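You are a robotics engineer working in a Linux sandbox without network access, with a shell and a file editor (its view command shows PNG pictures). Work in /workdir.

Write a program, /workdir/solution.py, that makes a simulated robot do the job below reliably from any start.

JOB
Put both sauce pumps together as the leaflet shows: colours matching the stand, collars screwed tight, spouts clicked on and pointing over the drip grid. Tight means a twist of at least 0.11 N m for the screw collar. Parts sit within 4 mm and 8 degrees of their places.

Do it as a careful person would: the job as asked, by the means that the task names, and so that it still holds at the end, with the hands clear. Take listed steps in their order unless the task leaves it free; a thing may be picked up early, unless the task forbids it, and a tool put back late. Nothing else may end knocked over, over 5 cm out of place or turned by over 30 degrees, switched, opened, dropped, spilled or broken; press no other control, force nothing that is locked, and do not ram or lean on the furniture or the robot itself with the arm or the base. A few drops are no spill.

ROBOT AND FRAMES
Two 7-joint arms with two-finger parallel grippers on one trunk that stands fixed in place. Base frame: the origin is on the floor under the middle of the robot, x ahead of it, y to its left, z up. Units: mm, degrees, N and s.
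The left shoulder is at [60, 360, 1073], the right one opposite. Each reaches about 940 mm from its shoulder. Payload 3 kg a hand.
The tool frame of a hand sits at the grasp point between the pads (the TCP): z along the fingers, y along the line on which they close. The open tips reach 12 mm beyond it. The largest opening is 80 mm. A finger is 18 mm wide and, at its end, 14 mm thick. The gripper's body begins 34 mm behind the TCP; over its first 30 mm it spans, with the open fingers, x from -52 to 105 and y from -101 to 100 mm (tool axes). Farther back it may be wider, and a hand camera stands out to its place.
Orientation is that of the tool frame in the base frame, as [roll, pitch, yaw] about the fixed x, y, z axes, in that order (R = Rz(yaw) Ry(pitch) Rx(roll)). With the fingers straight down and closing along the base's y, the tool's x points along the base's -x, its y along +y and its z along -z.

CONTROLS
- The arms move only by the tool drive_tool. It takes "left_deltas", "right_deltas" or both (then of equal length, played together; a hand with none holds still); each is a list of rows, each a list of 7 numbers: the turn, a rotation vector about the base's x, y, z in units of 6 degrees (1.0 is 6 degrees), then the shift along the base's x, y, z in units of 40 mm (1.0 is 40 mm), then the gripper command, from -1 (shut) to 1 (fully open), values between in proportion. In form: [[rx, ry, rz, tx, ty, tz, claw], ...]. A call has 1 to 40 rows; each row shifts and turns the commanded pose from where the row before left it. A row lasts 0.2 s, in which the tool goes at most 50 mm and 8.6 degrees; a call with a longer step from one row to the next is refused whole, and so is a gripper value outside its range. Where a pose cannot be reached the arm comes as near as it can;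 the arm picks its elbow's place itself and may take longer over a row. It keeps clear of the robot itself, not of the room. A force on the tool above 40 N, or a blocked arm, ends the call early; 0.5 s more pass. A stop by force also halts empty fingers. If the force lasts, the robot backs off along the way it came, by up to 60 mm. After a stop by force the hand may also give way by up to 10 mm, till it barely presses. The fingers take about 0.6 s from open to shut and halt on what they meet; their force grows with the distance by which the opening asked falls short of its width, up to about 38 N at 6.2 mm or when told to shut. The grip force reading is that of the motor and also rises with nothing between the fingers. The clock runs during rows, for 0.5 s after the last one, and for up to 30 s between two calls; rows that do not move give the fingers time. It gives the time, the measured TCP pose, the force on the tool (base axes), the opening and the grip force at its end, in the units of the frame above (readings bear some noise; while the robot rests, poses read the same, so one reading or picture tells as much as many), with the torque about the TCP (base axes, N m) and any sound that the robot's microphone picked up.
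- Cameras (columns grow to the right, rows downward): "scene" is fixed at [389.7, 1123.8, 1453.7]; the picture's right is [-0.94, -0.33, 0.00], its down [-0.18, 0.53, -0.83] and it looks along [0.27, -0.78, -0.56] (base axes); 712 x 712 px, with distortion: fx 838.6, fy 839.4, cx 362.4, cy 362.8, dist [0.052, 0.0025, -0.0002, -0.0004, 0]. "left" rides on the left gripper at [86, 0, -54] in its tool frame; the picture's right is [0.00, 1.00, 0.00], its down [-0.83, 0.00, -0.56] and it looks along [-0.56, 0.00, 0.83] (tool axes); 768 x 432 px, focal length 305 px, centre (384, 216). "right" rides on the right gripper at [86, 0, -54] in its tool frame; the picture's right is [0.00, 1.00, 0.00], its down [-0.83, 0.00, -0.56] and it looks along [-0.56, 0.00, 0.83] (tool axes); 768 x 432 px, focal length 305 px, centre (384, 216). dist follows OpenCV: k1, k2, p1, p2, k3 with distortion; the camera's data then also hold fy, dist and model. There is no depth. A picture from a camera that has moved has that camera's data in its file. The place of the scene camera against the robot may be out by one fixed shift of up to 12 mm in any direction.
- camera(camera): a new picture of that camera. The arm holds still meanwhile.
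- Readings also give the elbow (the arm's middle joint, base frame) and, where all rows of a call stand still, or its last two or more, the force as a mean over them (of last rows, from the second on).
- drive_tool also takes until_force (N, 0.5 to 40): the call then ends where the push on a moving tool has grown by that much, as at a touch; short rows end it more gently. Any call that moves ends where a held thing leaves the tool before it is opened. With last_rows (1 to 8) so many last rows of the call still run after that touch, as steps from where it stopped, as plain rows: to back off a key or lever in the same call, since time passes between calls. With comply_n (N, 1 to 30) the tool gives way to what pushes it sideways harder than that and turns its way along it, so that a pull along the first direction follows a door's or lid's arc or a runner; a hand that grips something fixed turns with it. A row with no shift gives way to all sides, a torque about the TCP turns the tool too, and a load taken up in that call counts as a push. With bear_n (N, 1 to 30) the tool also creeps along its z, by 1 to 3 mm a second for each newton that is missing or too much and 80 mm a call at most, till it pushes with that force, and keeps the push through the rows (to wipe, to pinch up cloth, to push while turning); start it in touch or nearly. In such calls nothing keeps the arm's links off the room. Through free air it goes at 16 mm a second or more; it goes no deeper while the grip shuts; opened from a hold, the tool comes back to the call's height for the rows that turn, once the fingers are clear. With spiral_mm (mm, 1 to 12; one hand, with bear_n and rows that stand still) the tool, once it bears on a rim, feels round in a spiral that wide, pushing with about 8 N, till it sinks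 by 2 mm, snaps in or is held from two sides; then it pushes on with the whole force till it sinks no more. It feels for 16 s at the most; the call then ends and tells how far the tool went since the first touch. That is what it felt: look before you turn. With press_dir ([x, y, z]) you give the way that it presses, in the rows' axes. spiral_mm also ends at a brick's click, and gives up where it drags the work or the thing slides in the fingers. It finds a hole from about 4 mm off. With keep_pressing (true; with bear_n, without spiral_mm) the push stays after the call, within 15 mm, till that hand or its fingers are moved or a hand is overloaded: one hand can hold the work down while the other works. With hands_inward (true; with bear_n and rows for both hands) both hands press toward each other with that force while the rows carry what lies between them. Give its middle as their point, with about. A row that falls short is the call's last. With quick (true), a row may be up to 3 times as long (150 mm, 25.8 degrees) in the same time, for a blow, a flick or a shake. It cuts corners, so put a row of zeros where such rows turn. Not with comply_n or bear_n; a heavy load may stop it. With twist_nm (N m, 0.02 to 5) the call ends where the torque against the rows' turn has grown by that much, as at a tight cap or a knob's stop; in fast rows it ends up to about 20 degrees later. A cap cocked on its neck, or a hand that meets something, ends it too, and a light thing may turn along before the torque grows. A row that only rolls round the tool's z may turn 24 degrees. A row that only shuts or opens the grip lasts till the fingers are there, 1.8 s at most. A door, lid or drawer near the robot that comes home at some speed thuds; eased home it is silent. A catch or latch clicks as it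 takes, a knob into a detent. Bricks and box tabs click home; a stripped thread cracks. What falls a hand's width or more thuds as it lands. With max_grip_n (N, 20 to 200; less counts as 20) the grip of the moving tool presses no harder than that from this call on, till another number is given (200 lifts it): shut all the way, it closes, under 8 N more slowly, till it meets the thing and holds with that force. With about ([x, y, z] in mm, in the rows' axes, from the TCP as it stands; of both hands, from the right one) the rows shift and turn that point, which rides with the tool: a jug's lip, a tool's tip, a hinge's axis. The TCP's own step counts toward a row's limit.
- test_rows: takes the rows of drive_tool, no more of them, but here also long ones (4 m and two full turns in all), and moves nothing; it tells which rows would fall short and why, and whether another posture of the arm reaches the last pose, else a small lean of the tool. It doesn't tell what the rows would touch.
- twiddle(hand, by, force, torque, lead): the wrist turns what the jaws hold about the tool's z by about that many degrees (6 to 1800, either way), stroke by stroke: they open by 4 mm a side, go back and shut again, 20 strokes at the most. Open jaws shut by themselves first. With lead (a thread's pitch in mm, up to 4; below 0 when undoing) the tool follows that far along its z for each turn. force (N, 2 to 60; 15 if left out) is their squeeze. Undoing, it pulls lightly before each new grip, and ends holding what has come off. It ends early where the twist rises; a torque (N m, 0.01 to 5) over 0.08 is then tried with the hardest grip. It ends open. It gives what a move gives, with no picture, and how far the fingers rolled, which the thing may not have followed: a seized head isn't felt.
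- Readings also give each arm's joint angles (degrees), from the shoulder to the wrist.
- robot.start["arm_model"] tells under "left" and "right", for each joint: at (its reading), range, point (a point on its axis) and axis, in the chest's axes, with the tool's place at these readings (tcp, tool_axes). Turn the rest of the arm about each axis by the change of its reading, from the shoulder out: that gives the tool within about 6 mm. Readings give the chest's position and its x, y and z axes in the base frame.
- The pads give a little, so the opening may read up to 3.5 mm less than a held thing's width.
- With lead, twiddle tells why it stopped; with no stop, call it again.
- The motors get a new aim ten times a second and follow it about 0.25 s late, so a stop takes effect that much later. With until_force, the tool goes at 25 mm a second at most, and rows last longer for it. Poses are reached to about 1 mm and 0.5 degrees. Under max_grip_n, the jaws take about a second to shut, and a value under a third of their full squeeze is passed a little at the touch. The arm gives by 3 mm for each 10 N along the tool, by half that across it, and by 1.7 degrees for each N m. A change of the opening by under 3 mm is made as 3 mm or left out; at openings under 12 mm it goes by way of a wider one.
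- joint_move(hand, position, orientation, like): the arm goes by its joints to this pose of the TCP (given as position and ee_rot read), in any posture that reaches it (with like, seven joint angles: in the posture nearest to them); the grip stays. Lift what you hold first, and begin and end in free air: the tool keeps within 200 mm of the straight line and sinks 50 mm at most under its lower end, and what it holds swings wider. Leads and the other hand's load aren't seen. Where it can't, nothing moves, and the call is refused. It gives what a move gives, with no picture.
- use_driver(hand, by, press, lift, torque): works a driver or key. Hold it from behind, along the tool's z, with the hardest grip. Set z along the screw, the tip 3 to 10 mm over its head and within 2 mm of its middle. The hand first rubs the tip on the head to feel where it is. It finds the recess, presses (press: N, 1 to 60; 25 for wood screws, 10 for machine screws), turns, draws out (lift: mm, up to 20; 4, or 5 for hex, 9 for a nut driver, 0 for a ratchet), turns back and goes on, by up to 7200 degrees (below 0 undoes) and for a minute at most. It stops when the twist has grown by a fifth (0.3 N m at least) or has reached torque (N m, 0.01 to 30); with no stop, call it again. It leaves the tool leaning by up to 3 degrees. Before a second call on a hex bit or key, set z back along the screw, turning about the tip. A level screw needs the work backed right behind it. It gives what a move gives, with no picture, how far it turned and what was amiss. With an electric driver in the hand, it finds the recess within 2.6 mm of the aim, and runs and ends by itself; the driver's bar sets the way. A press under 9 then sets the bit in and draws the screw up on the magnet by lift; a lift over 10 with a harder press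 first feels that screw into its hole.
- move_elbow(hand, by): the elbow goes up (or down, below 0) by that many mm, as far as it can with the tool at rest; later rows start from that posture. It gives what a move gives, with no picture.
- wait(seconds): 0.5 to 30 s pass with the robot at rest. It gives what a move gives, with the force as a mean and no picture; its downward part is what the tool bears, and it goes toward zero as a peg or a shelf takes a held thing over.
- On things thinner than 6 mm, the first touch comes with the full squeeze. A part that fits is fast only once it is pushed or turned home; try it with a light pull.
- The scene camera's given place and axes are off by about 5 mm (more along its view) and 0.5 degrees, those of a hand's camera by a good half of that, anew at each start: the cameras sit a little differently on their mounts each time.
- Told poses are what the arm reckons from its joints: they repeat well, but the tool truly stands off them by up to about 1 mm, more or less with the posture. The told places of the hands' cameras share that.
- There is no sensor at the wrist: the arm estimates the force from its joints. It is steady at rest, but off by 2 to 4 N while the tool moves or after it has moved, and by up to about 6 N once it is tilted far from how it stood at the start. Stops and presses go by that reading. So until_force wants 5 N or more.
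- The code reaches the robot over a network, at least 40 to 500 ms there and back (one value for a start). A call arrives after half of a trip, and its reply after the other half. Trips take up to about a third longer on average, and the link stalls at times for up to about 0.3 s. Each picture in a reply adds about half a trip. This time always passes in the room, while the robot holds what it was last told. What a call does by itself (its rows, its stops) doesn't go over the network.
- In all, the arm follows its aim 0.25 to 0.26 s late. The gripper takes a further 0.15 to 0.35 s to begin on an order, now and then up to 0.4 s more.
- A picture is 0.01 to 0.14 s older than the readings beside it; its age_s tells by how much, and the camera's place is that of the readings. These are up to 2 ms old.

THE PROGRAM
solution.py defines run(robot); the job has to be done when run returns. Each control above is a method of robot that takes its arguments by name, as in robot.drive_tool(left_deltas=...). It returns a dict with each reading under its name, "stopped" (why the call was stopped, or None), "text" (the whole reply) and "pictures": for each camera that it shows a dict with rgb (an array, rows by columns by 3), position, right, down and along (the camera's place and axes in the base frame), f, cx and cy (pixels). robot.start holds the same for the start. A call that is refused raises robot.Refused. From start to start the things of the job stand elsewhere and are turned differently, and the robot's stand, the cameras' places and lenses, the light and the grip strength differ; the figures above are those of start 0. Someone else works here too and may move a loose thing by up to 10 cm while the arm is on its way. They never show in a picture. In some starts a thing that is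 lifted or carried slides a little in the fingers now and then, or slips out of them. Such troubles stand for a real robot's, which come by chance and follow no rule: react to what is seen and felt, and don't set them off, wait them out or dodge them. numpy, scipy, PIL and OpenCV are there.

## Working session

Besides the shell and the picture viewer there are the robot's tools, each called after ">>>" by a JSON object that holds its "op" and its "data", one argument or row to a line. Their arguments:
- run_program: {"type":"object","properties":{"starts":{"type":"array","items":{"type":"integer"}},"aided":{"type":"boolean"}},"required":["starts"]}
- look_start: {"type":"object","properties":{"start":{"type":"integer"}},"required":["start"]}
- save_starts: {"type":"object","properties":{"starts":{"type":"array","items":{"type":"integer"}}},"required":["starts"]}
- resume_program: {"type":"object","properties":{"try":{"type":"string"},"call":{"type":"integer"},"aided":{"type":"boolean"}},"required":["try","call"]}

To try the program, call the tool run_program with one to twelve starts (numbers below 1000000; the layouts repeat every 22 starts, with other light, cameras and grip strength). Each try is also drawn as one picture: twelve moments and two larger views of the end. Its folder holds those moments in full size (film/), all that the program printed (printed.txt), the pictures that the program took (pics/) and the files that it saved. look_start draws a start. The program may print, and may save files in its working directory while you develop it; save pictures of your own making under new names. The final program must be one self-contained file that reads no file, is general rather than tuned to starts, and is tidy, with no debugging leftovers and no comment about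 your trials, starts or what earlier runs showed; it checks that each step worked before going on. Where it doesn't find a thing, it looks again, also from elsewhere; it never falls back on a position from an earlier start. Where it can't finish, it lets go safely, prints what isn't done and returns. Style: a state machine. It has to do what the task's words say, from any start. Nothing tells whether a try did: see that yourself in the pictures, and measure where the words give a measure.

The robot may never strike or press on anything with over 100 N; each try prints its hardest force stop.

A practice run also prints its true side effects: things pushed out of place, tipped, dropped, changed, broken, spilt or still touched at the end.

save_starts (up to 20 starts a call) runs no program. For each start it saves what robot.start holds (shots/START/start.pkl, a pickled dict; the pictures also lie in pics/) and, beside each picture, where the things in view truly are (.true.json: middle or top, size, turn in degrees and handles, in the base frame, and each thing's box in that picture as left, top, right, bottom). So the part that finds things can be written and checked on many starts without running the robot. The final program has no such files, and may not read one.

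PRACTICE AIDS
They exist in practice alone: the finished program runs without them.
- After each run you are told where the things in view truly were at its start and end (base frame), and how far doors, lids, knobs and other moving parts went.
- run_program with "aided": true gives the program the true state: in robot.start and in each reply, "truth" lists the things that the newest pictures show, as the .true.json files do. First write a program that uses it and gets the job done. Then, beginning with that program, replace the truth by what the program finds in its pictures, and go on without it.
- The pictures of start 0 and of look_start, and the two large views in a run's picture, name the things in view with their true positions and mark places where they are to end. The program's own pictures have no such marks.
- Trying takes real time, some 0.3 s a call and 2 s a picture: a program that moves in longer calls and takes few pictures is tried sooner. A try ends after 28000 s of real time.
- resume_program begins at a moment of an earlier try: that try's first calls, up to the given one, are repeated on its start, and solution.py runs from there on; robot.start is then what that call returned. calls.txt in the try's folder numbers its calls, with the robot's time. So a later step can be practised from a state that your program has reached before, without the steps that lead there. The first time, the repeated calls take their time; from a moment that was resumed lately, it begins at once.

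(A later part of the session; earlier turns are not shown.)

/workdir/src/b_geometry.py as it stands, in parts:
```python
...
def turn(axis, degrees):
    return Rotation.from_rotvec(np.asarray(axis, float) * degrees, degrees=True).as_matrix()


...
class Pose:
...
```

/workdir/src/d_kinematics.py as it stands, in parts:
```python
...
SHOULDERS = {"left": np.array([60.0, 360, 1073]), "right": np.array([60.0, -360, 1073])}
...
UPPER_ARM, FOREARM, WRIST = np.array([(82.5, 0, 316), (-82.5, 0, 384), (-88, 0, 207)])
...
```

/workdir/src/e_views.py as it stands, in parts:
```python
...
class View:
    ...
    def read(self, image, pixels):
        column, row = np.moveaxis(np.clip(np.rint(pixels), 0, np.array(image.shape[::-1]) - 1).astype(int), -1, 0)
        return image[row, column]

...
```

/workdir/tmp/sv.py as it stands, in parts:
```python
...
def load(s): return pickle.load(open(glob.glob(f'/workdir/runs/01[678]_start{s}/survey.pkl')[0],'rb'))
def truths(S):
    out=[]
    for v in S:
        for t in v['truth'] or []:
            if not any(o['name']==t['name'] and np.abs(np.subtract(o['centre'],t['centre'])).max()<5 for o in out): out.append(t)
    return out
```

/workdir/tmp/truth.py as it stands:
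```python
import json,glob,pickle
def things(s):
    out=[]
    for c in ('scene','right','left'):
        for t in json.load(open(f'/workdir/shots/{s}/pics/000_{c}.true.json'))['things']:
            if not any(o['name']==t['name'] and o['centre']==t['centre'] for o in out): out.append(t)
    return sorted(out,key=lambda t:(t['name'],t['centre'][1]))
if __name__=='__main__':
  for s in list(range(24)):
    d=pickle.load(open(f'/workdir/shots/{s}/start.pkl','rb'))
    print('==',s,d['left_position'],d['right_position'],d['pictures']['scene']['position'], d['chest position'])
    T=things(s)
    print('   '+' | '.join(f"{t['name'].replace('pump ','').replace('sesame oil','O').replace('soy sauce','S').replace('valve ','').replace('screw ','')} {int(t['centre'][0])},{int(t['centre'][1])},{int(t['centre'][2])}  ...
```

```bash
cd /workdir && cat src/e_views.py tmp/t1.py tmp/sv.py tmp/s1.py
```

```text
# --------------------------------------------------------------------------
# Pictures, and fitting the things' outlines to them
# --------------------------------------------------------------------------

UNKNOWN, WOOD, TEAL, ORANGE, GREEN, DARK, GREY, LIGHT = range(8)
WOOD_COLOUR, TEAL_COLOUR = np.array([(150, 94, 48), (85, 102, 97)])


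def hues(pixels):
    r, g, b = np.moveaxis(pixels + np.float32(4), -1, 0)
    return np.log(r / g), np.log(g / b), g


def classify(rgb):
    """Names each pixel's colour, after balancing the picture on the table and the mats."""
    smooth = cv2.GaussianBlur(rgb.astype(np.float32), (0, 0), 0.8)
    sample = smooth[::4, ::4].reshape(-1, 3)
    red, yellow, level = hues(sample)
    wood = (np.abs(red - 0.47) < 0.12) & (np.abs(yellow - 0.63) < 0.15) & (level > 60)
    teal = (np.abs(red + 0.17) < 0.1) & (np.abs(yellow - 0.05) < 0.1) & (level > 60)
    gains = np.vstack([WOOD_COLOUR / sample[wood], TEAL_COLOUR / sample[teal], np.ones((100, 3))])
    red, yellow, level = hues(smooth * np.median(gains, 0).astype(np.float32))
    return np.select([(yellow > 0.9) & (red > 0.3) & (level > 22),
                      (red < 0.1) & (yellow - red > 0.5) & (yellow > 0.25) & (level > 25),
                      (red < -0.1) & (level > 75) | (red < -0.15) & (level > 20),
                      level < 42, (red > 0.37) & (yellow > 0.42), level > 122],
                     [ORANGE, GREEN, TEAL, DARK, WOOD, LIGHT], GREY).astype(np.uint8)


def finger_corners(gap):
    """The corners of the convex pieces of both fingers, in the tool's frame."""
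    pieces = ([(9.5, 0, 9.5), (9.5, 10, 9.5), (9.5, 0, -9), (11, 16, -9)],
              [(9.5, 5, -8), (11, 16, -8), (12, 12, -36), (12, 30, -26), (12, 30, -36)])
    return [np.array([(front * x, side * (gap / 2 + y), z) for x, y, z in piece for front in (1, -1)])
            for piece in pieces for side in (1, -1)]


class Correction:
    """An error of a camera's told pose, in the camera's own frame."""

    def __init__(self, spread):
        self.pose = Pose()
        self.spread = np.array(spread, float)


class View:
    def __init__(self, picture, mount, camera_in_tool, gap):
        self.told = camera_pose(picture)
        self.tool = self.told @ camera_in_tool.inverse()
        self.mount, self.gap = mount, gap
        self.drift = Correction([0.5, 0.5, 0.5, 0.05, 0.05, 0.05])
        self.focus = picture["f"]
        self.centre = np.array([picture["cx"], picture["cy"]]) - 0.5
        self.tones = (1000 * cv2.GaussianBlur(np.sqrt(picture["rgb"] + np.float32(4)), (0, 0), 0.7)).astype(np.uint16)
        self.colours = classify(picture["rgb"])
        self.mask_fingers(5)

    @property
    def camera(self):
        return self.told @ self.mount.pose @ self.drift.pose

    def mask_fingers(self, margin):
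        self.blind = self.silhouette([self.tool(piece) for piece in finger_corners(self.gap)], margin)
        self.blind[:4] = self.blind[-4:] = self.blind[:, :4] = self.blind[:, -4:] = True

    def pixels(self, local):
        return self.centre + self.focus * local[..., :2] / np.maximum(local[..., 2:], 1)

    def read(self, image, pixels):
        column, row = np.moveaxis(np.clip(np.rint(pixels), 0, np.array(image.shape[::-1]) - 1).astype(int), -1, 0)
        return image[row, column]

    def silhouette(self, pieces, margin=0):
        """The pixels covered by convex pieces, each given by its corners."""
        mask = np.zeros(self.colours.shape, np.uint8)
        camera = self.camera
        for piece in pieces:
            local = camera.local(piece)
            front, back = local[local[:, 2] >= 10], local[local[:, 2] < 10, None]
            cuts = front + (back - front) * (front[:, 2:] - 10) / (front[:, 2:] - back[..., 2:])
            if len(front):
                corners = self.pixels(np.vstack([front, cuts.reshape(-1, 3)]))
                cv2.fillConvexPoly(mask, cv2.convexHull(np.rint(4 * corners).astype(np.int32)), 1, shift=2)
        disc = cv2.getStructuringElement(cv2.MORPH_ELLIPSE, (2 * abs(margin) + 1,) * 2)
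        return (cv2.dilate if margin >= 0 else cv2.erode)(mask, disc) > 0

    def visible(self, points, others):
        camera = self.camera
        local = camera.local(points)
        seen = (local[:, 2] > 25) & ~self.read(self.blind, self.pixels(local))
        for other in others:
            if seen.any():
                seen[seen] = ~other.shape.hides(other.pose.local(camera.p), other.pose.local(points[seen]), -0.7)
        return seen

    def find_edges(self, pixels, normals, width):
        """How far along each normal the likeliest edge lies, and its strength."""
        steps = np.arange(-width - 1, width + 1.01, 0.5)
        across_edge = pixels[:, None] + steps[:, None] * normals[:, None]
        along_edge = normals[:, None, ::-1] * (1, -1)
        profiles = sum(cv2.remap(self.tones, (across_edge + k * along_edge).astype(np.float32), None,
                                 cv2.INTER_CUBIC, borderMode=cv2.BORDER_REPLICATE) / 3000.0 for k in (-1.5, 0, 1.5))
        slope = np.linalg.norm(profiles[:, 2:] - profiles[:, :-2], axis=2)
        before, here, after = slope[:, :-2], slope[:, 1:-1], slope[:, 2:]
        steps = steps[2:-2]
        merit = ((here >= before) & (here > after)) * np.minimum(here, 1) * np.exp(-0.5 * (steps / (0.6 * width)) ** 2)
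        best = np.arange(len(pixels)), merit.argmax(1)
        curvature = np.minimum(before[best] - 2 * here[best] + after[best], -1e-6)
        offsets = steps[best[1]] + np.clip(0.25 * (before[best] - after[best]) / curvature, -0.5, 0.5)
        return offsets, here[best] * (merit[best] > 0)

    def match(self, thing, others, width):
        """The thing's visible outline: points, their gradients, pixel offsets to the edges found, weights."""
        camera = self.camera
        middle = camera.local(thing.middle)
        if np.linalg.norm(middle) > 520 + thing.shape.radius / 2 or middle[2] < -thing.shape.radius:
            return None
        samples = thing.shape.outline(thing.pose.local(camera.p))
        points = thing.pose(samples[:, :3])
        seen = self.visible(points, [other for other in others if other is not thing])
        if seen.sum() < 6:
            return None
        local = camera.local(points[seen])
        pixels = self.pixels(local)
        tangents = unit(self.pixels(local + 0.1 * samples[seen, 3:] @ thing.pose.R.T @ camera.R) - pixels)
        normals = tangents[:, ::-1] * (-1, 1)
        offsets, strengths = self.find_edges(pixels, normals, width)
        depth = local[:, 2:]
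        gradients = self.focus / depth * np.hstack([normals, -(normals * local[:, :2]).sum(1, keepdims=True) / depth])
        return local, gradients, offsets, np.clip((strengths - 0.1) / 0.4, 0, 1)


def camera_pose(picture):
    axes = np.stack([picture[name] for name in ("right", "down", "along")], 1)
    return Pose(picture["position"], Rotation.from_matrix(axes).as_matrix())


def nudge(step):
    """The pose of a shift (mm) and a rotation vector (degrees)."""
    return Pose(step[:3], Rotation.from_rotvec(step[3:], degrees=True).as_matrix())


class Freedom:
    """Things that may move as one in a fit, with the spreads of their shift and turn in the given frame."""

    def __init__(self, things, spread, frame=None):
        self.things = things
        self.spread = np.array(spread, float)
        self.frame = frame or Pose(things[0].middle)

    def move(self, step):
        motion = self.frame @ nudge(step) @ self.frame.inverse()
        for thing in self.things:
            thing.pose = motion @ thing.pose


def fit(freedoms, views, others, widths=(5, 3, 2), corrections=()):
    """Moves the things, and corrects the cameras, till the outlines lie on the pictures' edges."""
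    unknowns = list(freedoms) + list(corrections)
    columns = {unknown: np.arange(6) + 6 * i for i, unknown in enumerate(unknowns)}
    stiffness = np.concatenate([unknown.spread for unknown in unknowns]) ** -2.0
    total = np.zeros(len(stiffness))
    for width in widths:
        blocks = []
        for view, freedom in itertools.product(views, freedoms):
            camera = freedom.frame.inverse() @ view.camera
            for found in filter(None, (view.match(thing, others, width) for thing in freedom.things)):
                local, gradients, offsets, weights = found
                pull = gradients @ camera.R.T
                rows = [pull, np.radians(np.cross(camera(local), pull))]
                used = [columns[freedom]]
                for correction in (c for c in (view.mount, view.drift) if c in columns):
                    rows += [-gradients, -np.radians(np.cross(local, gradients))]
                    used.append(columns[correction])
                blocks.append((np.hstack(rows), np.concatenate(used), offsets, weights))
        step = np.zeros(len(stiffness))
        for softness in np.geomspace(width, max(width / 4, 0.5), 4):
            system, right = np.diag(stiffness), -stiffness * total
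            for rows, used, offsets, weights in blocks:
                trust = 0.5 * weights / (1 + ((offsets - rows @ step[used]) / softness) ** 2)
                system[np.ix_(used, used)] += rows.T * trust @ rows
                right[used] += rows.T @ (trust * offsets)
            step = np.linalg.solve(system, right)
        total += step
        for freedom in freedoms:
            freedom.move(step[columns[freedom]])
        for correction in corrections:
            correction.pose = correction.pose @ nudge(step[columns[correction]])


def edge_support(thing, views, others):
    """The share of the thing's visible outline that lies on an edge (None if it is out of sight)."""
    found = list(filter(None, (view.match(thing, others, 3) for view in views)))
    if not found:
        return None
    return float(np.concatenate([weights * np.exp(-0.5 * offsets ** 2) for _, _, offsets, weights in found]).mean())
import sys,time; sys.path.insert(0,'/workdir/tmp')
from sv import *
for f in ('a_head','b_geometry','c_shapes','e_views'): exec(open(f'/workdir/src/{f}.py').read())
np.set_printoptions(precision=2,suppress=True,linewidth=170)
def toolpose(r,h): return Pose(r[h+'_position'],Rotation.from_euler('xyz',r[h+'_ee_rot'],degrees=True).as_matrix())
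def mkviews(S):
    mounts={h:Correction([3,3,5,.3,.3,.3]) for h in HANDS}; cit={}
    for v in S: cit.setdefault(v['hand'],toolpose(v['reply'],v['hand']).inverse()@camera_pose(v['pic']))
    V=[View(v['pic'],mounts[v['hand']],cit[v['hand']],v['reply'][v['hand']+'_finger_gap']) for v in S]
    for a,v in zip(V,S): a.rgb=v['pic']['rgb']; a.hand=v['hand']
    return V,mounts,cit
class T_:
    def __init__(s,shape,pose): s.shape=shape; s.pose=pose
    @property
    def middle(s): return s.pose(s.shape.middle)
def overlay(v,things,k=2,blind=True):
    im=cv2.resize(v.rgb,None,fx=k,fy=k,interpolation=cv2.INTER_CUBIC); c=v.camera
    if blind:
        cs,_=cv2.findContours(cv2.resize(v.blind.astype('u1'),None,fx=k,fy=k),cv2.RETR_LIST,cv2.CHAIN_APPROX_NONE); cv2.drawContours(im,cs,-1,(255,0,0),1)
    for t in things:
        e=t.pose(t.shape.outline(t.pose.local(c.p))[:,:3]); e=e[v.visible(e,[o for o in things if o is not t])]
        for u in ((v.pixels(c.local(e))+.5)*k).astype(int): cv2.circle(im,(int(u[0]),int(u[1])),1,(0,255,255),-1)
    return im
if __name__=='__main__':
  for s in range(100,122):
    S=load(s); T=truths(S); t0=time.time(); V,mounts,cit=mkviews(S); t1=time.time()
    things=[]
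    for t in T:
        P=Pose(t['centre'][:2]+[740],turn(Z,t['yaw']))
        if 'rack' in t['name']: things.append(T_(RACKS[1 if t['centre'][1]<100 else -1],P@Pose(rotation=turn(Z,90))))
        if 'stand' in t['name']: things.append(T_(STAND,P))
    p0=[t.pose for t in things]
    fit([Freedom([t],[5,5,.01,.001,.001,2]) for t in things],V,things,(8,5,3,2),list(mounts.values())+[v.drift for v in V])
    print(s,round(t1-t0,1),round(time.time()-t1,1),[((cit[h]@mounts[h].pose).p, mounts[h].pose.p) for h in HANDS],[ (t.pose.p-p.p)[:2] for t,p in zip(things,p0)],[round(edge_support(t,V,things),2) for t in things])
    if s==105: 
        for v in V: v.mask_fingers(0)
        cv2.imwrite('/workdir/tmp/m.png',np.vstack([overlay(V[i],things) for i in (14,5)])[...,::-1])
import pickle,glob,numpy as np
def load(s): return pickle.load(open(glob.glob(f'/workdir/runs/01[678]_start{s}/survey.pkl')[0],'rb'))
def truths(S):
    out=[]
    for v in S:
        for t in v['truth'] or []:
            if not any(o['name']==t['name'] and np.abs(np.subtract(o['centre'],t['centre'])).max()<5 for o in out): out.append(t)
    return out
import pickle,time
def run(robot):
    t0=time.time(); out=[]
    def jm(h,x,y,yaw,z=1000):
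        P=Pose((x,y,z),turn(Z,yaw)@DOWN); q=posture(h,P)
        if q is None: print('no ik',h,x,y,yaw); return None
        try: r=robot.joint_move(hand=h,position=P.p.tolist(),orientation=Rotation.from_matrix(P.R).as_euler('xyz',degrees=True).tolist(),like=q.tolist())
        except robot.Refused as e: print('refused',h,x,y,yaw,e); return None
        pass
        return r
    def view(h,*a):
        r=jm(h,*a)
        if r:
            c=robot.camera(camera=h); out.append(dict(hand=h,pic=c['pictures'][h],truth=c.get('truth'),reply={k:v for k,v in r.items() if k not in('pictures','truth')}))
    view('left',620,700,0)
    for v in [(620,100,0),(620,-100,0),(620,-300,0),(770,-250,0),(740,0,0),(700,80,-90),(750,-100,-90),(750,-290,90),(740,-60,90),(760,-120,180)]: view('right',*v)
    jm('right',600,-480,0,1050)
    for v in [(770,620,0),(770,380,0),(620,480,0),(620,240,0),(750,320,90),(720,90,90),(760,330,-90),(750,700,-90),(790,500,-180),(790,230,-180)]: view('left',*v)
    pickle.dump(out,open('survey.pkl','wb'))
```

```bash
cd /workdir && python tmp/truth.py | head -120; cat tmp/mont.py; cat devlib.py
```

```text
== 0 [265.1, 726.6, 1000.2] [484.9, -19.6, 1064.0] [ 389.7 1123.8 1453.7] [-0.0, 0.0, 1073.1]
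   barrel 834,16,767 y-149 T73 | barrel 946,378,793 y-170 | plunger 715,-145,779 y-141 | plunger 691,356,771 y12 | rack 751,-85,782 y-95 | spring 693,-74,765 y-87 | spring 613,457,765 y-151 | stand 677,211,765 y101 | collar 690,34,757 y-37 | collar 669,421,757 y70 | O jar 821,635,793 y16 | O spout 725,564,759 y-44 | S jar 805,-214,793 y118 | S spout 673,-241,759 y4 | ball 686,-29,755 y-99 | ball 736,669,755 y-139
== 1 [486.1, 405.3, 1023.5] [583.3, -103.7, 1067.6] [ 103.9  856.3 1905.4] [0.0, -0.0, 1072.9]
   barrel 944,-195,793 y-23 | barrel 863,377,793 y128 | plunger 775,-136,779 y180 | plunger 731,576,779 y178 | rack 765,-84,782 y-90 | spring 782,-209,765 y114 | spring 794,415,765 y-51 | stand 716,214,765 y-90 | collar 611,-31,757 y54 | collar 653,546,757 y177 | O jar 900,660,793 y94 | O spout 718,384,756 y-112 T24 | S jar 842,-123,793 y-34 | S spout 764,-40,759 y80 | ball 725,-92,755 y27 | ball 666,671,755 y-73
== 2 [509.9, 438.7, 1082.2] [509.5, -102.0, 1054.3] [ 582.9  856.8 1619. ] [0.2, -0.0, 1072.9]
   barrel 847,49,766 y-22 T75 | barrel 896,360,793 y-104 | plunger 725,-25,779 y127 | plunger 725,404,779 y149 | rack 752,-103,782 y-93 | spring 776,-143,765 y132 | spring 699,493,765 y-11 | stand 685,230,765 y104 | collar 669,3,757 y147 | collar 629,449,757 y-46 | O jar 906,657,793 y-145 | O spout 829,515,759 y36 | S jar 847,-235,793 y28 | S spout 642,-231,753 y-164 T3 | ball 771,-54,755 y73 | ball 790,444,755 y-21
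== 3 [271.8, 722.6, 995.4] [567.2, -34.2, 1076.1] [ 303.6  809.4 1750.9] [-0.0, 0.2, 1072.9]
   barrel 826,97,767 y164 T73 | barrel 822,418,767 y-2 T73 | plunger 761,111,779 y109 | plunger 677,406,779 y81 | rack 750,-28,782 y-93 | spring 756,28,765 y-116 | spring 585,437,757 y11 | stand 760,269,765 y170 | collar 649,26,757 y74 | collar 615,592,757 y-51 | O jar 847,660,793 y-122 | O spout 679,561,759 y163 | S jar 920,-168,792 y41 T10 | S spout 684,-159,759 y-107 | ball 596,-52,755 y-180 | ball 708,459,755 y74
== 4 [501.2, 436.9, 1020.6] [551.5, -27.5, 1040.2] [-329.9 1139.9 2013.2] [-0.0, -0.1, 1073.0]
   barrel 818,-39,767 y-105 T73 | barrel 849,376,766 y-170 T75 | plunger 712,-51,779 y36 | plunger 608,504,779 y127 | rack 771,-108,782 y-81 | spring 629,10,765 y23 | spring 692,687,748 y-178 T90 | stand 715,203,765 y179 | collar 783,-139,757 y103 | collar 708,531,757 y121 | O jar 821,557,793 y147 | O spout 641,369,756 y-116 T30 | S jar 919,-270,789 y127 T11 | S spout 713,32,753 y-54 T3 | ball 653,-177,755 y-172 | ball 607,613,755 y-37
== 5 [552.0, 397.5, 1098.4] [481.4, -60.4, 996.1] [ 569.5 -575.2 1599.6] [-0.1, 0.0, 1073.2]
   barrel 812,-33,767 y17 T73 | barrel 809,337,767 y-6 T73 | plunger 736,33,747 y5 T94 | plunger 786,440,779 y-85 | rack 752,-159,782 y-84 | spring 602,-134,765 y180 | spring 748,419,765 y107 | stand 749,163,765 y146 | collar 592,-17,754 y-165 T16 | collar 635,358,757 y45 | O jar 952,540,789 y166 T10 | O spout 638,603,759 y-96 | S jar 857,-329,789 y-64 T10 | S spout 696,-183,759 y37 | ball 771,-110,755 y160 | ball 621,540,755 y149
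== 6 [566.0, 343.3, 1065.5] [479.7, -72.7, 1031.5] [ 572.7 -531.  1640.2] [-0.1, -0.2, 1073.0]
   barrel 864,-17,767 y5 T73 | barrel 833,413,774 y-64 T86 | plunger 605,-174,779 y-79 | plunger 618,305,771 y55 | rack 751,-136,782 y-90 | spring 739,-252,765 y-27 | spring 616,480,765 y109 | stand 787,174,765 y87 | collar 719,-65,757 y-3 | collar 759,331,755 y178 T19 | O jar 907,595,793 y-11 | O spout 714,591,759 y-18 | S jar 884,-311,790 y140 T7 | S spout 690,15,759 y-143 | ball 634,4,755 y-82 | ball 637,365,755 y154
== 7 [567.7, 401.1, 1065.8] [621.3, -171.1, 1045.3] [ 732.8  749.7 1709.3] [-0.2, 0.0, 1073.0]
   barrel 839,-129,767 y66 T73 | barrel 847,558,767 y-60 T73 | plunger 696,36,779 y170 | plunger 625,462,779 y-23 | rack 758,-95,782 y-90 | spring 740,36,765 y-137 | spring 754,550,765 y161 | stand 737,153,765 y176 | collar 589,49,754 y7 T16 | collar 615,358,755 y-122 T18 | O jar 840,337,790 y-66 T8 | O spout 713,478,759 y-173 | S jar 819,-269,789 y-83 T11 | S spout 660,-89,759 y-1 | ball 712,-115,755 y-72 | ball 589,477,755 y42
== 8 [557.5, 371.5, 1014.8] [634.1, -128.5, 1083.0] [ 426.2  867.1 1961.1] [-0.1, -0.2, 1073.0]
   barrel 793,-19,766 y-29 T71 | barrel 911,295,793 y1 | plunger 589,-202,779 y-76 | plunger 707,554,779 y99 | rack 758,465,782 y-90 | spring 774,-125,765 y115 | spring 651,443,765 y-108 | stand 735,157,765 y-165 | collar 627,-80,757 y80 | collar 588,381,756 y-109 T23 | O jar 819,461,793 y-35 | O spout 632,319,759 y77 | S jar 853,-326,790 y-127 T8 | S spout 702,-5,756 y50 T30 | ball 679,-290,755 y148 | ball 586,481,747 y134
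== 9 [421.7, 332.2, 1098.7] [481.8, -57.6, 1036.4] [ 614.9 -568.4 1523.7] [-0.0, 0.1, 1073.0]
   barrel 874,-100,767 y-28 T73 | barrel 812,408,793 y5 | plunger 747,-179,779 y6 | plunger 578,627,747 y-106 T94 | rack 787,-101,782 y-90 | spring 646,-81,765 y158 | spring 609,538,765 y103 | stand 726,208,765 y173 | collar 785,-255,755 y-55 T18 | collar 658,491,757 y-10 | O jar 842,599,793 y99 | O spout 711,580,759 y-108 | S jar 922,-237,793 y-53 | S spout 697,-12,759 y-157 | ball 626,27,755 y108 | ball 754,456,755 y-15
== 10 [507.5, 388.1, 1064.4] [483.3, -42.9, 1033.9] [ 566.7  958.9 1535.1] [0.2, 0.0, 1073.0]
   barrel 899,-269,793 y-82 | barrel 807,664,766 y-146 T71 | plunger 677,-253,779 y65 | plunger 781,510,779 y-136 | rack 782,-108,782 y-88 | spring 741,-241,765 y33 | spring 669,463,765 y-38 | stand 760,217,765 y-7 | collar 624,-122,757 y-12 | collar 610,422,757 y-110 | O jar 890,385,793 y-14 | O spout 689,575,759 y6 | S jar 885,-190,793 y-88 | S spout 636,59,754 y-153 T12 | ball 705,45,747 y-155 | ball 737,304,747 y-111 T120
== 11 [498.7, 366.0, 1084.0] [483.5, -42.0, 996.0] [ 576.7 -584.7 1436.3] [0.1, 0.1, 1073.0]
   barrel 818,-268,793 y-17 | barrel 881,377,793 y121 | plunger 746,92,747 y-69 T95 | plunger 622,461,779 y-169 | rack 758,-95,782 y-90 | spring 770,-15,765 y-26 | spring 632,507,765 y-15 | stand 753,199,765 y-162 | collar 624,-39,757 y81 | collar 719,563,757 y95 | O jar 855,674,793 y44 | O spout 599,610,753 y68 T3 | S jar 826,-95,793 y125 | S spout 687,-217,759 y74 | ball 624,33,755 y-41 | ball 754,336,747 y51 T116
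== 12 [540.8, 394.1, 1021.7] [632.4, -38.0, 1010.5] [-281.6 1249.  1839. ] [0.1, -0.1, 1072.9]
   barrel 805,-158,767 y-175 T73 | barrel 829,349,793 y97 | plunger 665,-159,779 y50 | plunger 619,645,779 y-116 | rack 748,-97,782 y-87 | spring 613,-79,765 y136 | spring 718,509,765 y104 | stand 669,202,765 y-108 | collar 649,-11,757 y148 | collar 641,600,757 y-1 | O jar 846,640,793 y158 | O spout 737,633,759 y121 | S jar 812,-271,790 y147 T7 | S spout 599,-190,753 y102 T3 | ball 743,45,755 y140 | ball 783,414,755 y140
== 13 [472.7, 426.6, 1040.3] [427.8, -562.2, 1012.6] [ 424.4  862.8 2129. ] [0.0, -0.2, 1073.1]
   barrel 869,-120,767 y161 T73 | barrel 841,375,767 y-7 T73 | plunger 726,-21,779 y-100 | plunger 585,368,771 y148 | rack 767,512,782 y-92 | spring 726,-179,765 y16 | spring 657,443,765 y112 | stand 747,220,765 y-179 | collar 667,29,757 y26 | collar 731,648,757 y-103 | O jar 929,626,793 y110 | O spout 643,633,759 y-92 | S jar 855,-242,793 y-132 | S spout 616,-220,753 y45 T3 | ball 760,-240,755 y-162 | ball 663,490,755 y-141
== 14 [536.6, 383.9, 1036.2] [654.7, -16.9, 1065.6] [-135.2  901.  1683.6] [0.0, -0.1, 1073.0]
   barrel 817,17,767 y159 T73 | barrel 831,675,793 y117 | plunger 641,-209,779 y-173 | plunger 681,442,779 y-110 | rack 758,-95,782 y-90 | spring 719,-62,765 y136 | spring 699,550,765 y144 | stand 681,203,765 y-74 | collar 583,-203,755 y-100 T18 | collar 769,366,757 y3 T26 | O jar 937,340,785 y-52 | O spout 613,511,759 y0 | S jar 822,-287,785 y-93 | S spout 723,-235,759 y78 | ball 666,-64,755 y53 | ball 630,599,755 y-55
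== 15 [267.6, 725.0, 1029.0] [564.5, -36.3, 1084.5] [ 201.2  878.4 1654.1] [0.0, 0.0, 1073.1]
   barrel 873,11,767 y138 T73 | barrel 826,418,767 y-60 T73 | plunger 586,15,771 y-120 | plunger 717,527,779 y-4 | rack 775,-94,782 y-91 | spring 794,-183,765 y94 | spring 741,607,765 y44 | stand 712,214,765 y12 | collar 667,-159,757 y133 | collar 755,669,755 y145 T19 | O jar 863,568,793 y-92 | O spout 634,684,750 y164 T90 | S jar 843,-101,793 y-78 | S spout 708,-244,759 y34 | ball 610,-111,755 y-79 | ball 776,568,755 y-151
== 16 [354.0, 391.2, 1070.7] [479.9, -71.1, 1045.6] [ 273.5 1211.8 1656. ] [-0.0, 0.2, 1073.1]
   barrel 808,43,764 y95 T81 | barrel 827,388,767 y-3 T73 | plunger 657,-234,779 y114 | plunger 708,387,779 y7 | rack 758,-95,782 y-90 | spring 579,12,757 y-126 | spring 571,573,748 y89 T90 | stand 750,224,765 y49 | collar 708,-64,757 y-83 | collar 684,508,757 y-144 | O jar 935,593,792 y67 T10 | O spout 794,678,752 y106 T22 | S jar 838,-166,793 y-62 | S spout 612,-80,759 y65 | ball 737,45,755 y-178 | ball 651,567,755 y127
== 17 [483.6, 427.5, 1088.2] [567.2, -103.8, 1090.9] [ 596.5 -164.7 1781.5] [0.0, -0.0, 1072.9]
   barrel 844,-117,804 y-38 T3 | barrel 826,445,767 y71 T73 | plunger 593,47,747 y7 T94 | plunger 716,444,779 y-16 | rack 758,-145,782 y-90 | spring 772,-68,765 y110 | spring 664,316,765 y-172 | stand 744,154,765 y-52 | collar 695,-111,757 y74 | collar 662,528,757 y45 | O jar 952,552,790 y126 T7 | O spout 747,579,759 y53 | S jar 834,-214,793 y-75 | S spout 605,-248,765 y90 T21 | ball 798,47,747 y110 T98 | ball 590,394,755 y-151
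== 18 [513.0, 312.0, 1038.1] [691.8, -47.7, 1032.2] [ 640.8  859.4 1599.5] [0.0, 0.1, 1073.0]
   barrel 806,-18,766 y11 T75 | barrel 819,376,767 y-72 T73 | plunger 732,-299,779 y-47 | plunger 745,418,779 y-119 | rack 759,-168,782 y-82 | spring 664,-99,765 y111 | spring 579,480,757 y18 | stand 792,158,765 y-177 | collar 694,-36,757 y69 | collar 637,467,757 y19 | O jar 961,306,790 y99 T8 | O spout 749,632,753 y157 T12 | S jar 840,-178,793 y-29 | S spout 640,-219,759 y109 | ball 597,-47,755 y95 | ball 781,507,755 y160
== 19 [456.2, 429.8, 1059.6] [577.5, -37.5, 1075.4] [ 424.9 1256.1 1691.5] [0.1, 0.0, 1072.8]
   barrel 817,-19,767 y-130 T73 | barrel 834,686,793 y33 | plunger 625,-135,779 y5 | plunger 612,437,779 y-46 | rack 752,-97,782 y-91 | spring 645,72,748 y-3 T90 | spring 768,476,765 y21 | stand 705,218,765 y115 | collar 679,-90,757 y-144 | collar 671,476,757 y-88 | O jar 842,543,793 y38 | O spout 674,661,759 y135 | S jar 834,-273,790 y56 T7 | S spout 673,-231,759 y5 | ball 610,-45,755 y109 | ball 761,646,755 y35
== 20 [507.8, 353.6, 1072.3] [582.6, -30.5, 1093.3] [ 654.2 -481.  1743.6] [0.1, 0.2, 1072.9]
   barrel 886,5,766 y132 T71 | barrel 833,372,793 y-83 | plunger 773,-74,779 y137 | plunger 671,422,779 y-42 | rack 742,-109,782 y-87 | spring 597,-227,765 y-71 | spring 604,515,765 y71 | stand 763,206,765 y14 | collar 662,-16,757 y-139 | collar 600,394,755 y161 T18 | O jar 917,615,793 y-106 | O spout 786,502,759 y147 | S jar 814,-169,793 y145 | S spout 693,-232,759 y83 | ball 645,-67,755 y-62 | ball 672,673,755 y147
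== 21 [493.3, 388.2, 1045.2] [641.1, -136.5, 1017.6] [ 240.3  785.3 2014.4] [0.1, -0.0, 1072.9]
   barrel 866,-75,770 y-29 T78 | barrel 931,383,793 y-175 | plunger 690,-211,779 y98 | plunger 695,511,779 y85 | rack 781,-97,782 y-89 | spring 656,-238,765 y175 | spring 717,637,765 y55 | stand 812,205,765 y95 | collar 641,-26,757 y30 | collar 600,451,757 y25 | O jar 811,511,793 y-59 | O spout 690,382,759 y-10 | S jar 911,-274,789 y166 T7 | S spout 695,-93,759 y-93 | ball 702,35,755 y-57 | ball 721,562,755 y-49
== 22 [513.1, 437.4, 999.6] [407.0, -54.2, 1060.3] [ 503.3 -758.5 1780.9] [-0.1, 0.1, 1073.0]
   barrel 834,16,767 y-149 T73 | barrel 946,377,793 y-170 | plunger 715,-145,779 y-141 | plunger 691,356,771 y12 | rack 764,530,782 y-91 | spring 693,-74,765 y-87 | spring 613,457,765 y-152 | stand 677,211,765 y101 | collar 690,34,757 y-37 | collar 669,421,757 y70 | O jar 821,635,793 y16 | O spout 725,564,759 y-44 | S jar 805,-214,793 y118 | S spout 673,-241,759 y4 | ball 686,-29,755 y-99 | ball 736,668,755 y-139
== 23 [476.8, 437.3, 1087.6] [530.8, -94.0, 1087.6] [ 662.6 -625.4 1402. ] [-0.2, -0.0, 1073.0]
   barrel 944,-195,793 y-23 | barrel 862,377,793 y128 | plunger 775,-136,779 y180 | plunger 731,576,779 y178 | rack 765,-84,782 y-90 | spring 782,-209,765 y114 | spring 794,415,765 y-51 | stand 716,214,765 y-89 | collar 611,-31,757 y54 | collar 653,546,757 y177 | O jar 900,660,793 y94 | O spout 718,384,756 y-112 T24 | S jar 842,-123,793 y-34 | S spout 764,-40,759 y80 | ball 725,-92,755 y27 | ball 666,672,755 y-73
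import sys
from PIL import Image,ImageDraw
def mont(files,out,cols=2,scale=1.0):
    ims=[Image.open(f).convert('RGB') for f in files]
    ims=[i.resize((int(i.width*scale),int(i.height*scale)),Image.LANCZOS) for i in ims]
    w=max(i.width for i in ims);h=max(i.height for i in ims)
    rows=(len(ims)+cols-1)//cols
    M=Image.new('RGB',(w*cols,h*rows))
    for k,i in enumerate(ims):
        ImageDraw.Draw(i).text((3,3),files[k].split('/')[-1],fill=(255,255,0))
        M.paste(i,((k%cols)*w,(k//cols)*h))
    M.save(out)
if __name__=='__main__':
    mont(sys.argv[4:],sys.argv[1],int(sys.argv[2]),float(sys.argv[3]))
import numpy as np, pickle, os, time
from scipy.spatial.transform import Rotation as Rot
def Rz(a): return Rot.from_euler('z',a,degrees=True).as_matrix()
def Ry(a): return Rot.from_euler('y',a,degrees=True).as_matrix()
def Rx(a): return Rot.from_euler('x',a,degrees=True).as_matrix()
DOWN=np.diag([-1.,1,-1])
def tool(az,tilt,spin):
    """fingers lean toward azimuth az by tilt; spin 0: camera on the near side"""
    return Rz(az)@Ry(-tilt)@Rz(spin)@DOWN
class Dev:
    def __init__(s,robot):
        s.r=robot; s.last=robot.start; s.grip={'left':1.,'right':1.}; s.shots=[]
    def pose(s,h):
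        return np.array(s.last[h+'_position'],float),Rot.from_euler('xyz',s.last[h+'_ee_rot'],degrees=True).as_matrix()
    def rows(s,h,p,R,step=40,ang=7,grip=None):
        p0,R0=s.pose(h); d=np.array(p,float)-p0; rv=Rot.from_matrix(R@R0.T).as_rotvec(degrees=True)
        n=int(max(1,np.ceil(np.linalg.norm(d)/step),np.ceil(np.linalg.norm(rv)/ang)))
        if grip is not None: s.grip[h]=grip
        return [list(rv/n/6)+list(d/n/40)+[s.grip[h]] for _ in range(n)]
    def go(s,h,p,R,step=40,ang=7,grip=None,**k):
        rows=s.rows(h,p,R,step,ang,grip)
        for i in range(0,len(rows),40):
            s.last=s.r.drive_tool(**{h+'_deltas':rows[i:i+40]},**k)
            if s.last['stopped']: print('STOP',s.last['stopped']);break
        p1,R1=s.pose(h)
        print('go',h,np.round(p,1),'err',np.round(p1-p,1),round(np.degrees(Rot.from_matrix(R1@R.T).magnitude()),2),'q',s.last[h+'_joint angles'],'F',s.last[h+'_contact_force'],'gap',s.last[h+'_finger_gap'],'t',s.last['clock'])
        return s.last
    def jm(s,h,p,R,like=None):
        k={} if like is None else {'like':list(like)}
        try:
            s.last=s.r.joint_move(hand=h,position=[float(x) for x in p],orientation=[float(x) for x in Rot.from_matrix(R).as_euler('xyz',degrees=True)],**k)
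        except s.r.Refused as e:
            print('refused',h,p,e); return None
        p1,R1=s.pose(h)
        print('jm',h,np.round(p,1),'err',np.round(p1-p,1),round(np.degrees(Rot.from_matrix(R1@R.T).magnitude()),2),'q',s.last[h+'_joint angles'],'t',s.last['clock'],s.last['stopped'])
        return s.last
    def pic(s,c,tag=''):
        r=s.r.camera(camera=c)
        s.shots.append(dict(cam=c,tag=tag,pic=r['pictures'][c],reply={k:v for k,v in r.items() if k!='pictures'}))
        return r
    def save(s,name='shots.pkl'):
        pickle.dump(s.shots,open(name,'wb'))
def show(r,h='left'):
    print('  t',r['clock'],r[h+'_position'],r[h+'_ee_rot'],'F',r[h+'_contact_force'],'M',r[h+'_moment'],'gap',r[h+'_finger_gap'],r[h+'_finger_force'])
    for l in r['text'].split('\n'):
        if not l.startswith(('left_','right_','chest','clock','left joints','right joints')): print('   >>',l[:230])
def truth(r,*names):
    for t in r.get('truth',[]):
        if any(n in t['name'] for n in names): print('   T',t['name'],t['centre'],t['yaw'],t['tilt'],{k:v for k,v in t.items() if k not in ('name','centre','yaw','tilt','size','foot_top_z','box')})
class D2(Dev):
    def dr(s,rows,h='left',**k):
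        s.last=s.r.drive_tool(**{h+'_deltas':rows},**k); show(s.last,h); return s.last
    def g(s,mm,h='left',**k):
        s.grip[h]=mm/40-1; return s.dr([[0,0,0,0,0,0,s.grip[h]]],h,**k)
    def down(s,dz,f=6,step=4,h='left',**k):
        n=int(np.ceil(abs(dz)/step)); return s.dr([[0,0,0,0,0,-dz/n/40,s.grip[h]]]*n,h,until_force=f,**k)
    def up(s,dz,h='left',step=20):
        n=int(np.ceil(abs(dz)/step)); return s.dr([[0,0,0,0,0,dz/n/40,s.grip[h]]]*n,h)
    def fine(s,p,R,h='left'):
        s.go(h,p,R)
        for i in range(2):
            if np.linalg.norm(s.pose(h)[0]-p)>0.5: s.go(h,p,R)
```

View /workdir/start0/pics/000_scene.png

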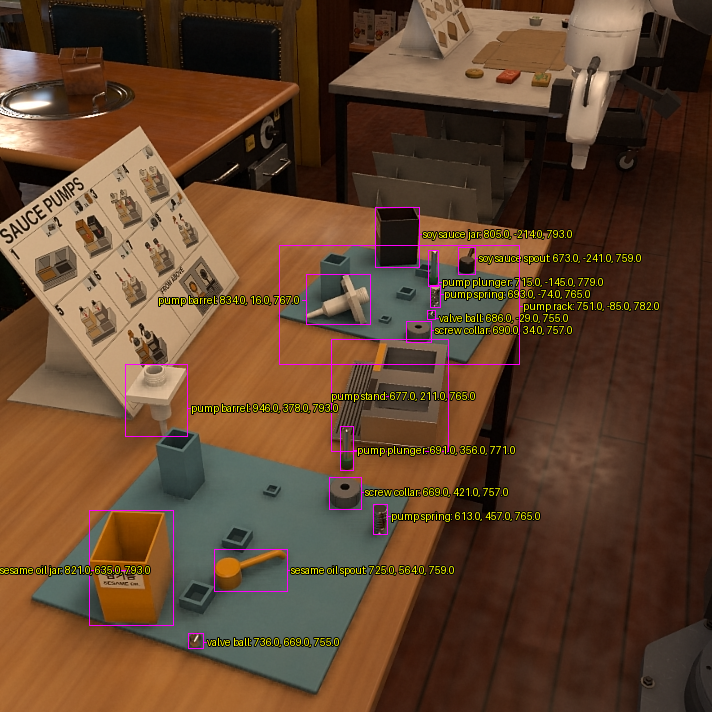

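```bash
cd /workdir && cat > tmp/v1.py <<'E'
import sys; sys.path.insert(0,'/workdir/tmp')
from sv import *
import cv2
s=int(sys.argv[1]); idx=[int(a) for a in sys.argv[2:]]
S=load(s)
ims=[S[i]['pic']['rgb'] for i in idx]
rows=[np.hstack(ims[i:i+2]) for i in range(0,len(ims),2)]
cv2.imwrite('/workdir/tmp/m.png',np.vstack(rows)[...,::-1])
E
python tmp/v1.py 104 1 2 4 5 6 8 11 13
```

```text
(no output)
```

View /workdir/tmp/m.png

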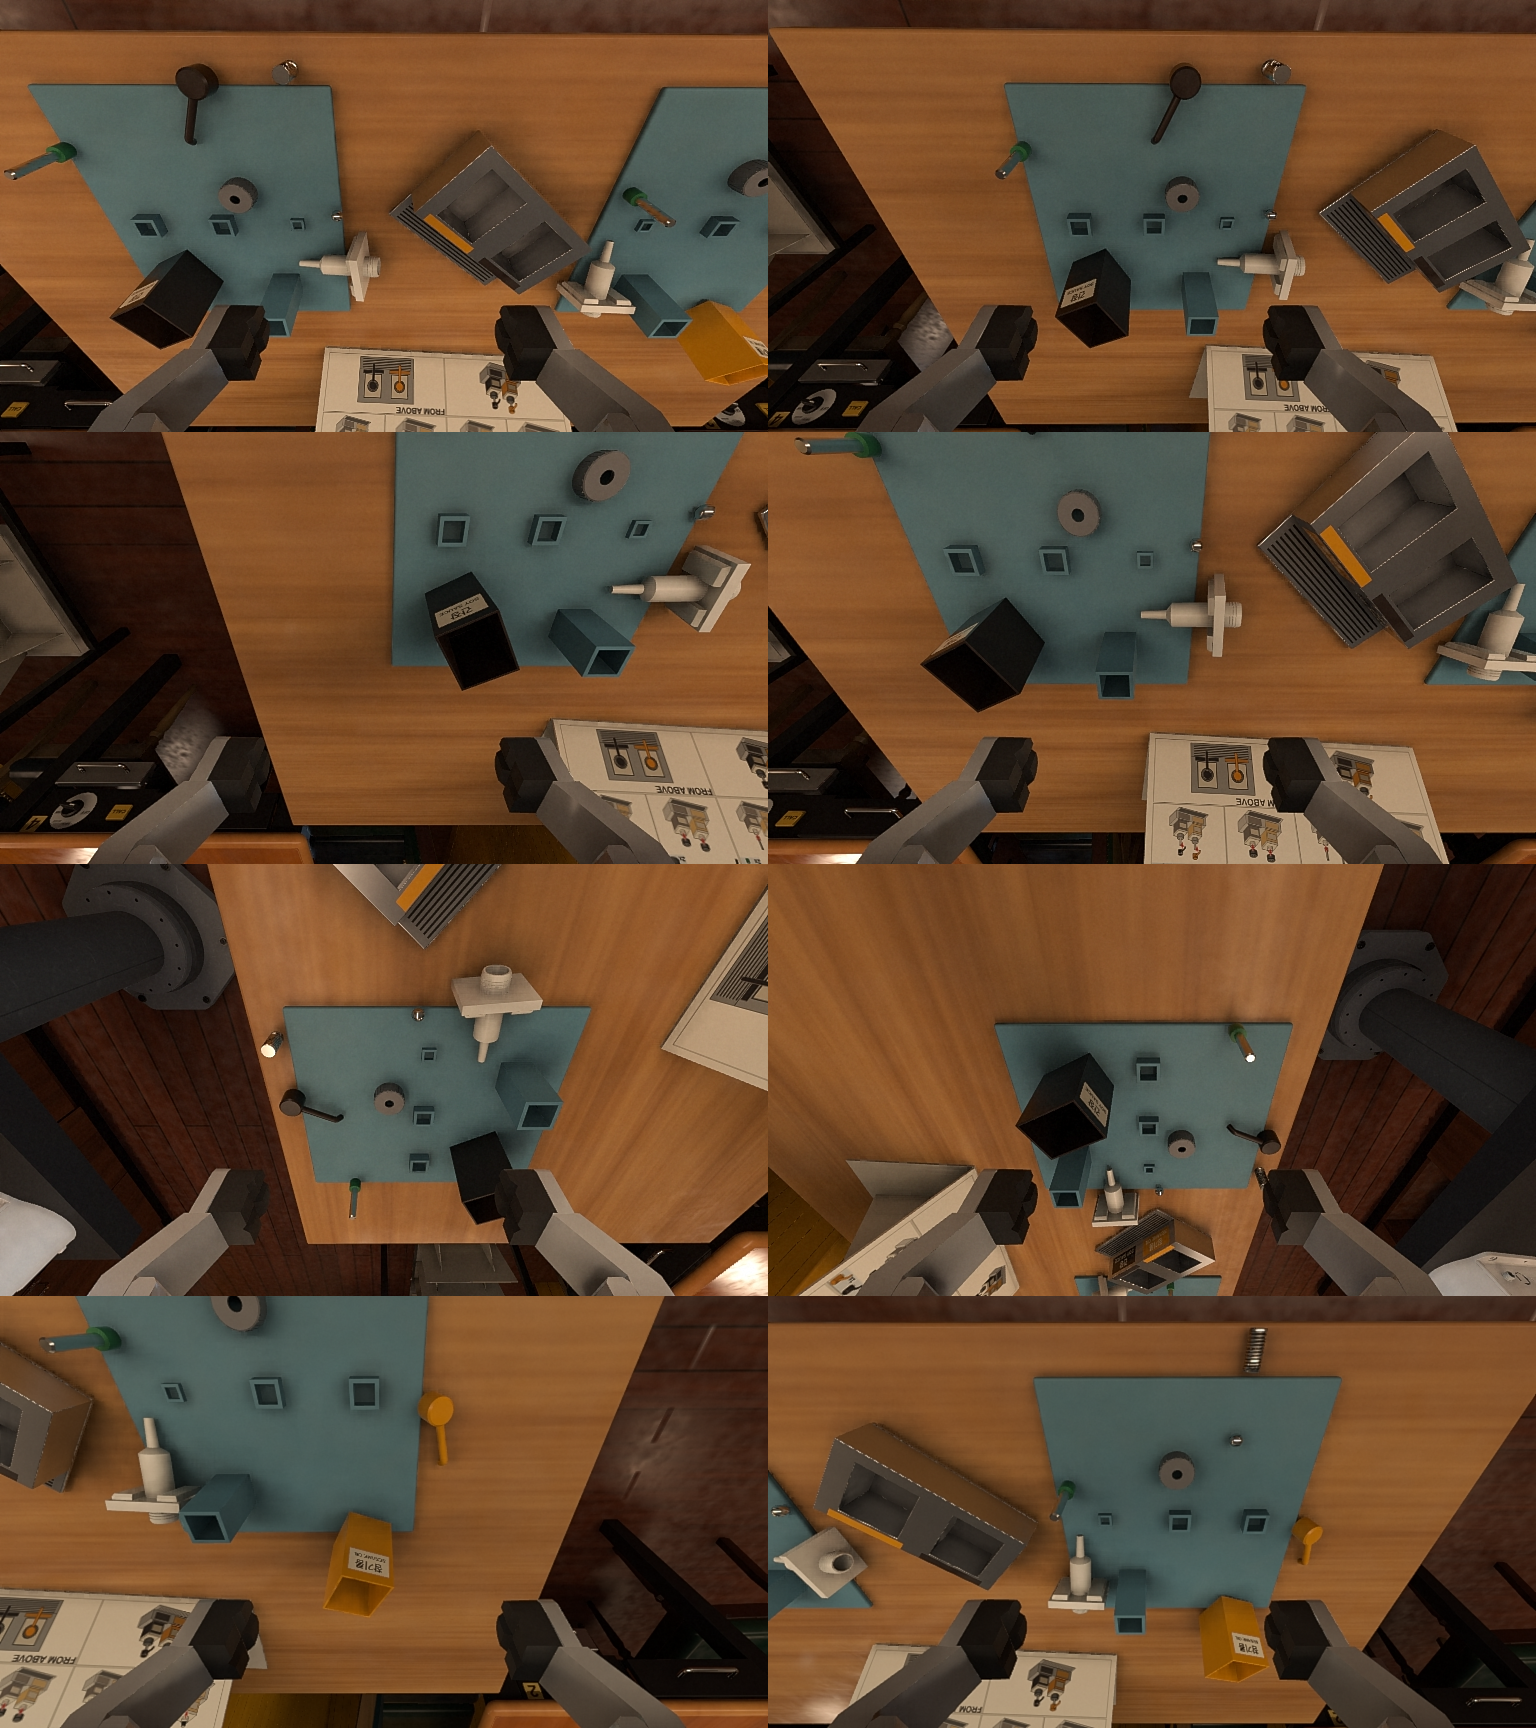

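```bash
cd /workdir && cat > tmp/r1.py <<'E'
import sys; sys.path.insert(0,'/workdir/tmp')
from sv import *
for f in ('a_head','b_geometry','c_shapes','d_kinematics'): exec(open(f'/workdir/src/{f}.py').read())
for s in range(100,122):
    T=truths(load(s))
    t=[t for t in T if 'stand' in t['name']][0]
    P=Pose(t['centre'][:2]+[740],turn(Z,t['yaw']))
    print(s,s%22,[round(float(np.linalg.norm((P((x,20,0))-SHOULDERS['left'])[:2]))) for x in (-46,46)],[ (t['name'],t['centre'],t['yaw'],t['size']) for t in T if 'leaf' in t['name']], len(T))
print(T)
a,b=np.linalg.norm(UPPER_ARM),np.linalg.norm(FOREARM); print(a+b)
E
python tmp/r1.py
```

```text
100 12 [653, 648] [('sauce pumps leaflet', [1123.0, 244.0, 873.0], -79.0, [420.0, 193.0, 265.0])] 18
101 13 [750, 661] [('sauce pumps leaflet', [1107.0, 191.0, 873.0], -100.0, [420.0, 193.0, 265.0])] 18
102 14 [637, 682] [] 17
103 15 [618, 703] [('sauce pumps leaflet', [1113.0, 219.0, 873.0], -96.0, [420.0, 193.0, 265.0])] 18
104 16 [664, 711] [] 17
105 17 [690, 764] [] 17
106 18 [809, 723] [] 17
107 19 [674, 617] [] 17
108 20 [670, 753] [('sauce pumps leaflet', [1150.0, 187.0, 873.0], -73.0, [420.0, 193.0, 265.0])] 18
109 21 [763, 736] [('sauce pumps leaflet', [1113.0, 158.0, 873.0], -89.0, [420.0, 193.0, 265.0])] 18
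110 0 [638, 598] [('sauce pumps leaflet', [1120.0, 167.0, 873.0], -84.0, [420.0, 193.0, 265.0])] 18
111 1 [683, 703] [('sauce pumps leaflet', [1107.0, 189.0, 873.0], -80.0, [420.0, 193.0, 265.0])] 18
112 2 [642, 601] [] 17
113 3 [751, 659] [] 17
114 4 [723, 634] [('sauce pumps leaflet', [1128.0, 238.0, 873.0], -84.0, [420.0, 193.0, 265.0])] 18
115 5 [755, 667] [] 17
116 6 [741, 723] [] 17
117 7 [757, 668] [] 17
118 8 [755, 678] [] 17
119 9 [731, 640] [('sauce pumps leaflet', [1138.0, 229.0, 873.0], -80.0, [420.0, 193.0, 265.0])] 18
120 10 [667, 759] [('sauce pumps leaflet', [1126.0, 242.0, 873.0], -102.0, [420.0, 193.0, 265.0])] 18
121 11 [761, 684] [('sauce pumps leaflet', [1146.0, 217.0, 873.0], -74.0, [420.0, 193.0, 265.0])] 18
[{'name': 'pump stand', 'centre': [753.0, 199.0, 765.0], 'size': [190.0, 140.0, 50.0], 'yaw': -162.0, 'tilt': 0, 'foot_top_z': [740.0, 790.0]}, {'name': 'sesame oil jar', 'centre': [855.0, 674.0, 793.0], 'size': [56.0, 70.0, 90.0], 'yaw': 44.0, 'tilt': 0, 'foot_top_z': [748.0, 838.0]}, {'name': 'pump barrel', 'centre': [881.0, 377.0, 793.0], 'size': [56.0, 70.0, 106.0], 'yaw': 121.0, 'tilt': 0, 'foot_top_z': [740.0, 846.0]}, {'name': 'valve ball', 'centre': [754.0, 336.0, 747.0], 'size': [14.0, 14.0, 14.0], 'yaw': 51.0, 'tilt': 116, 'foot_top_z': [736.0, 758.0]}, {'name': 'pump spring', 'centre': [632.0, 507.0, 765.0], 'size': [16.0, 16.0, 34.0], 'yaw': -15.0, 'tilt': 0, 'foot_top_z': [748.0, 782.0]}, {'name': 'pump plunger', 'centre': [622.0, 462.0, 779.0], 'size': [17.0, 17.0, 63.0], 'yaw': -169.0, 'tilt': 0, 'foot_top_z': [748.0, 811.0]}, {'name': 'soy sauce jar', 'centre': [826.0, -95.0, 793.0], 'size': [56.0, 70.0, 90.0], 'yaw': 125.0, 'tilt': 0, 'foot_top_z': [748.0, 838.0]}, {'name': 'pump barrel', 'centre': [818.0, -268.0, 793.0], 'size':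 [56.0, 70.0, 106.0], 'yaw': -16.0, 'tilt': 0, 'foot_top_z': [740.0, 846.0]}, {'name': 'valve ball', 'centre': [624.0, 33.0, 755.0], 'size': [14.0, 14.0, 14.0], 'yaw': -41.0, 'tilt': 0, 'foot_top_z': [748.0, 762.0]}, {'name': 'pump spring', 'centre': [770.0, -15.0, 765.0], 'size': [16.0, 16.0, 34.0], 'yaw': -26.0, 'tilt': 0, 'foot_top_z': [748.0, 782.0]}, {'name': 'pump plunger', 'centre': [746.0, 92.0, 747.0], 'size': [17.0, 17.0, 63.0], 'yaw': -69.0, 'tilt': 95, 'foot_top_z': [736.0, 759.0]}, {'name': 'screw collar', 'centre': [719.0, 563.0, 757.0], 'size': [37.0, 37.0, 19.0], 'yaw': 95.0, 'tilt': 0, 'foot_top_z': [748.0, 767.0]}, {'name': 'sesame oil spout', 'centre': [599.0, 610.0, 753.0], 'size': [28.0, 81.0, 22.0], 'yaw': 68.0, 'tilt': 3, 'foot_top_z': [740.0, 767.0]}, {'name': 'screw collar', 'centre': [624.0, -39.0, 757.0], 'size': [37.0, 37.0, 19.0], 'yaw': 81.0, 'tilt': 0, 'foot_top_z': [748.0, 767.0]}, {'name': 'soy sauce spout', 'centre': [687.0, -217.0, 759.0], 'size': [28.0, 81.0, 22.0], 'yaw': 74.0, 'tilt': 0, 'foot_top_z': [748.0, 770.0]}, {'name': 'pump rack', 'centre': [760.0, 529.0, 782.0], 'size': [290.0, 330.0, 84.0], 'yaw': -87.0, 'tilt': 0, 'foot_top_z': [740.0, 824.0]}, {'name': 'pump rack', 'centre': [758.0, -95.0, 782.0], 'size': [290.0, 330.0, 84.0], 'yaw': -90.0, 'tilt': 0, 'foot_top_z': [740.0, 824.0]}, {'name': 'sauce pumps leaflet', 'centre': [1146.0, 217.0, 873.0], 'size': [420.0, 193.0, 265.0], 'yaw': -74.0, 'tilt': 0, 'foot_top_z': [740.0, 1005.0]}]
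719.3542034041307
```

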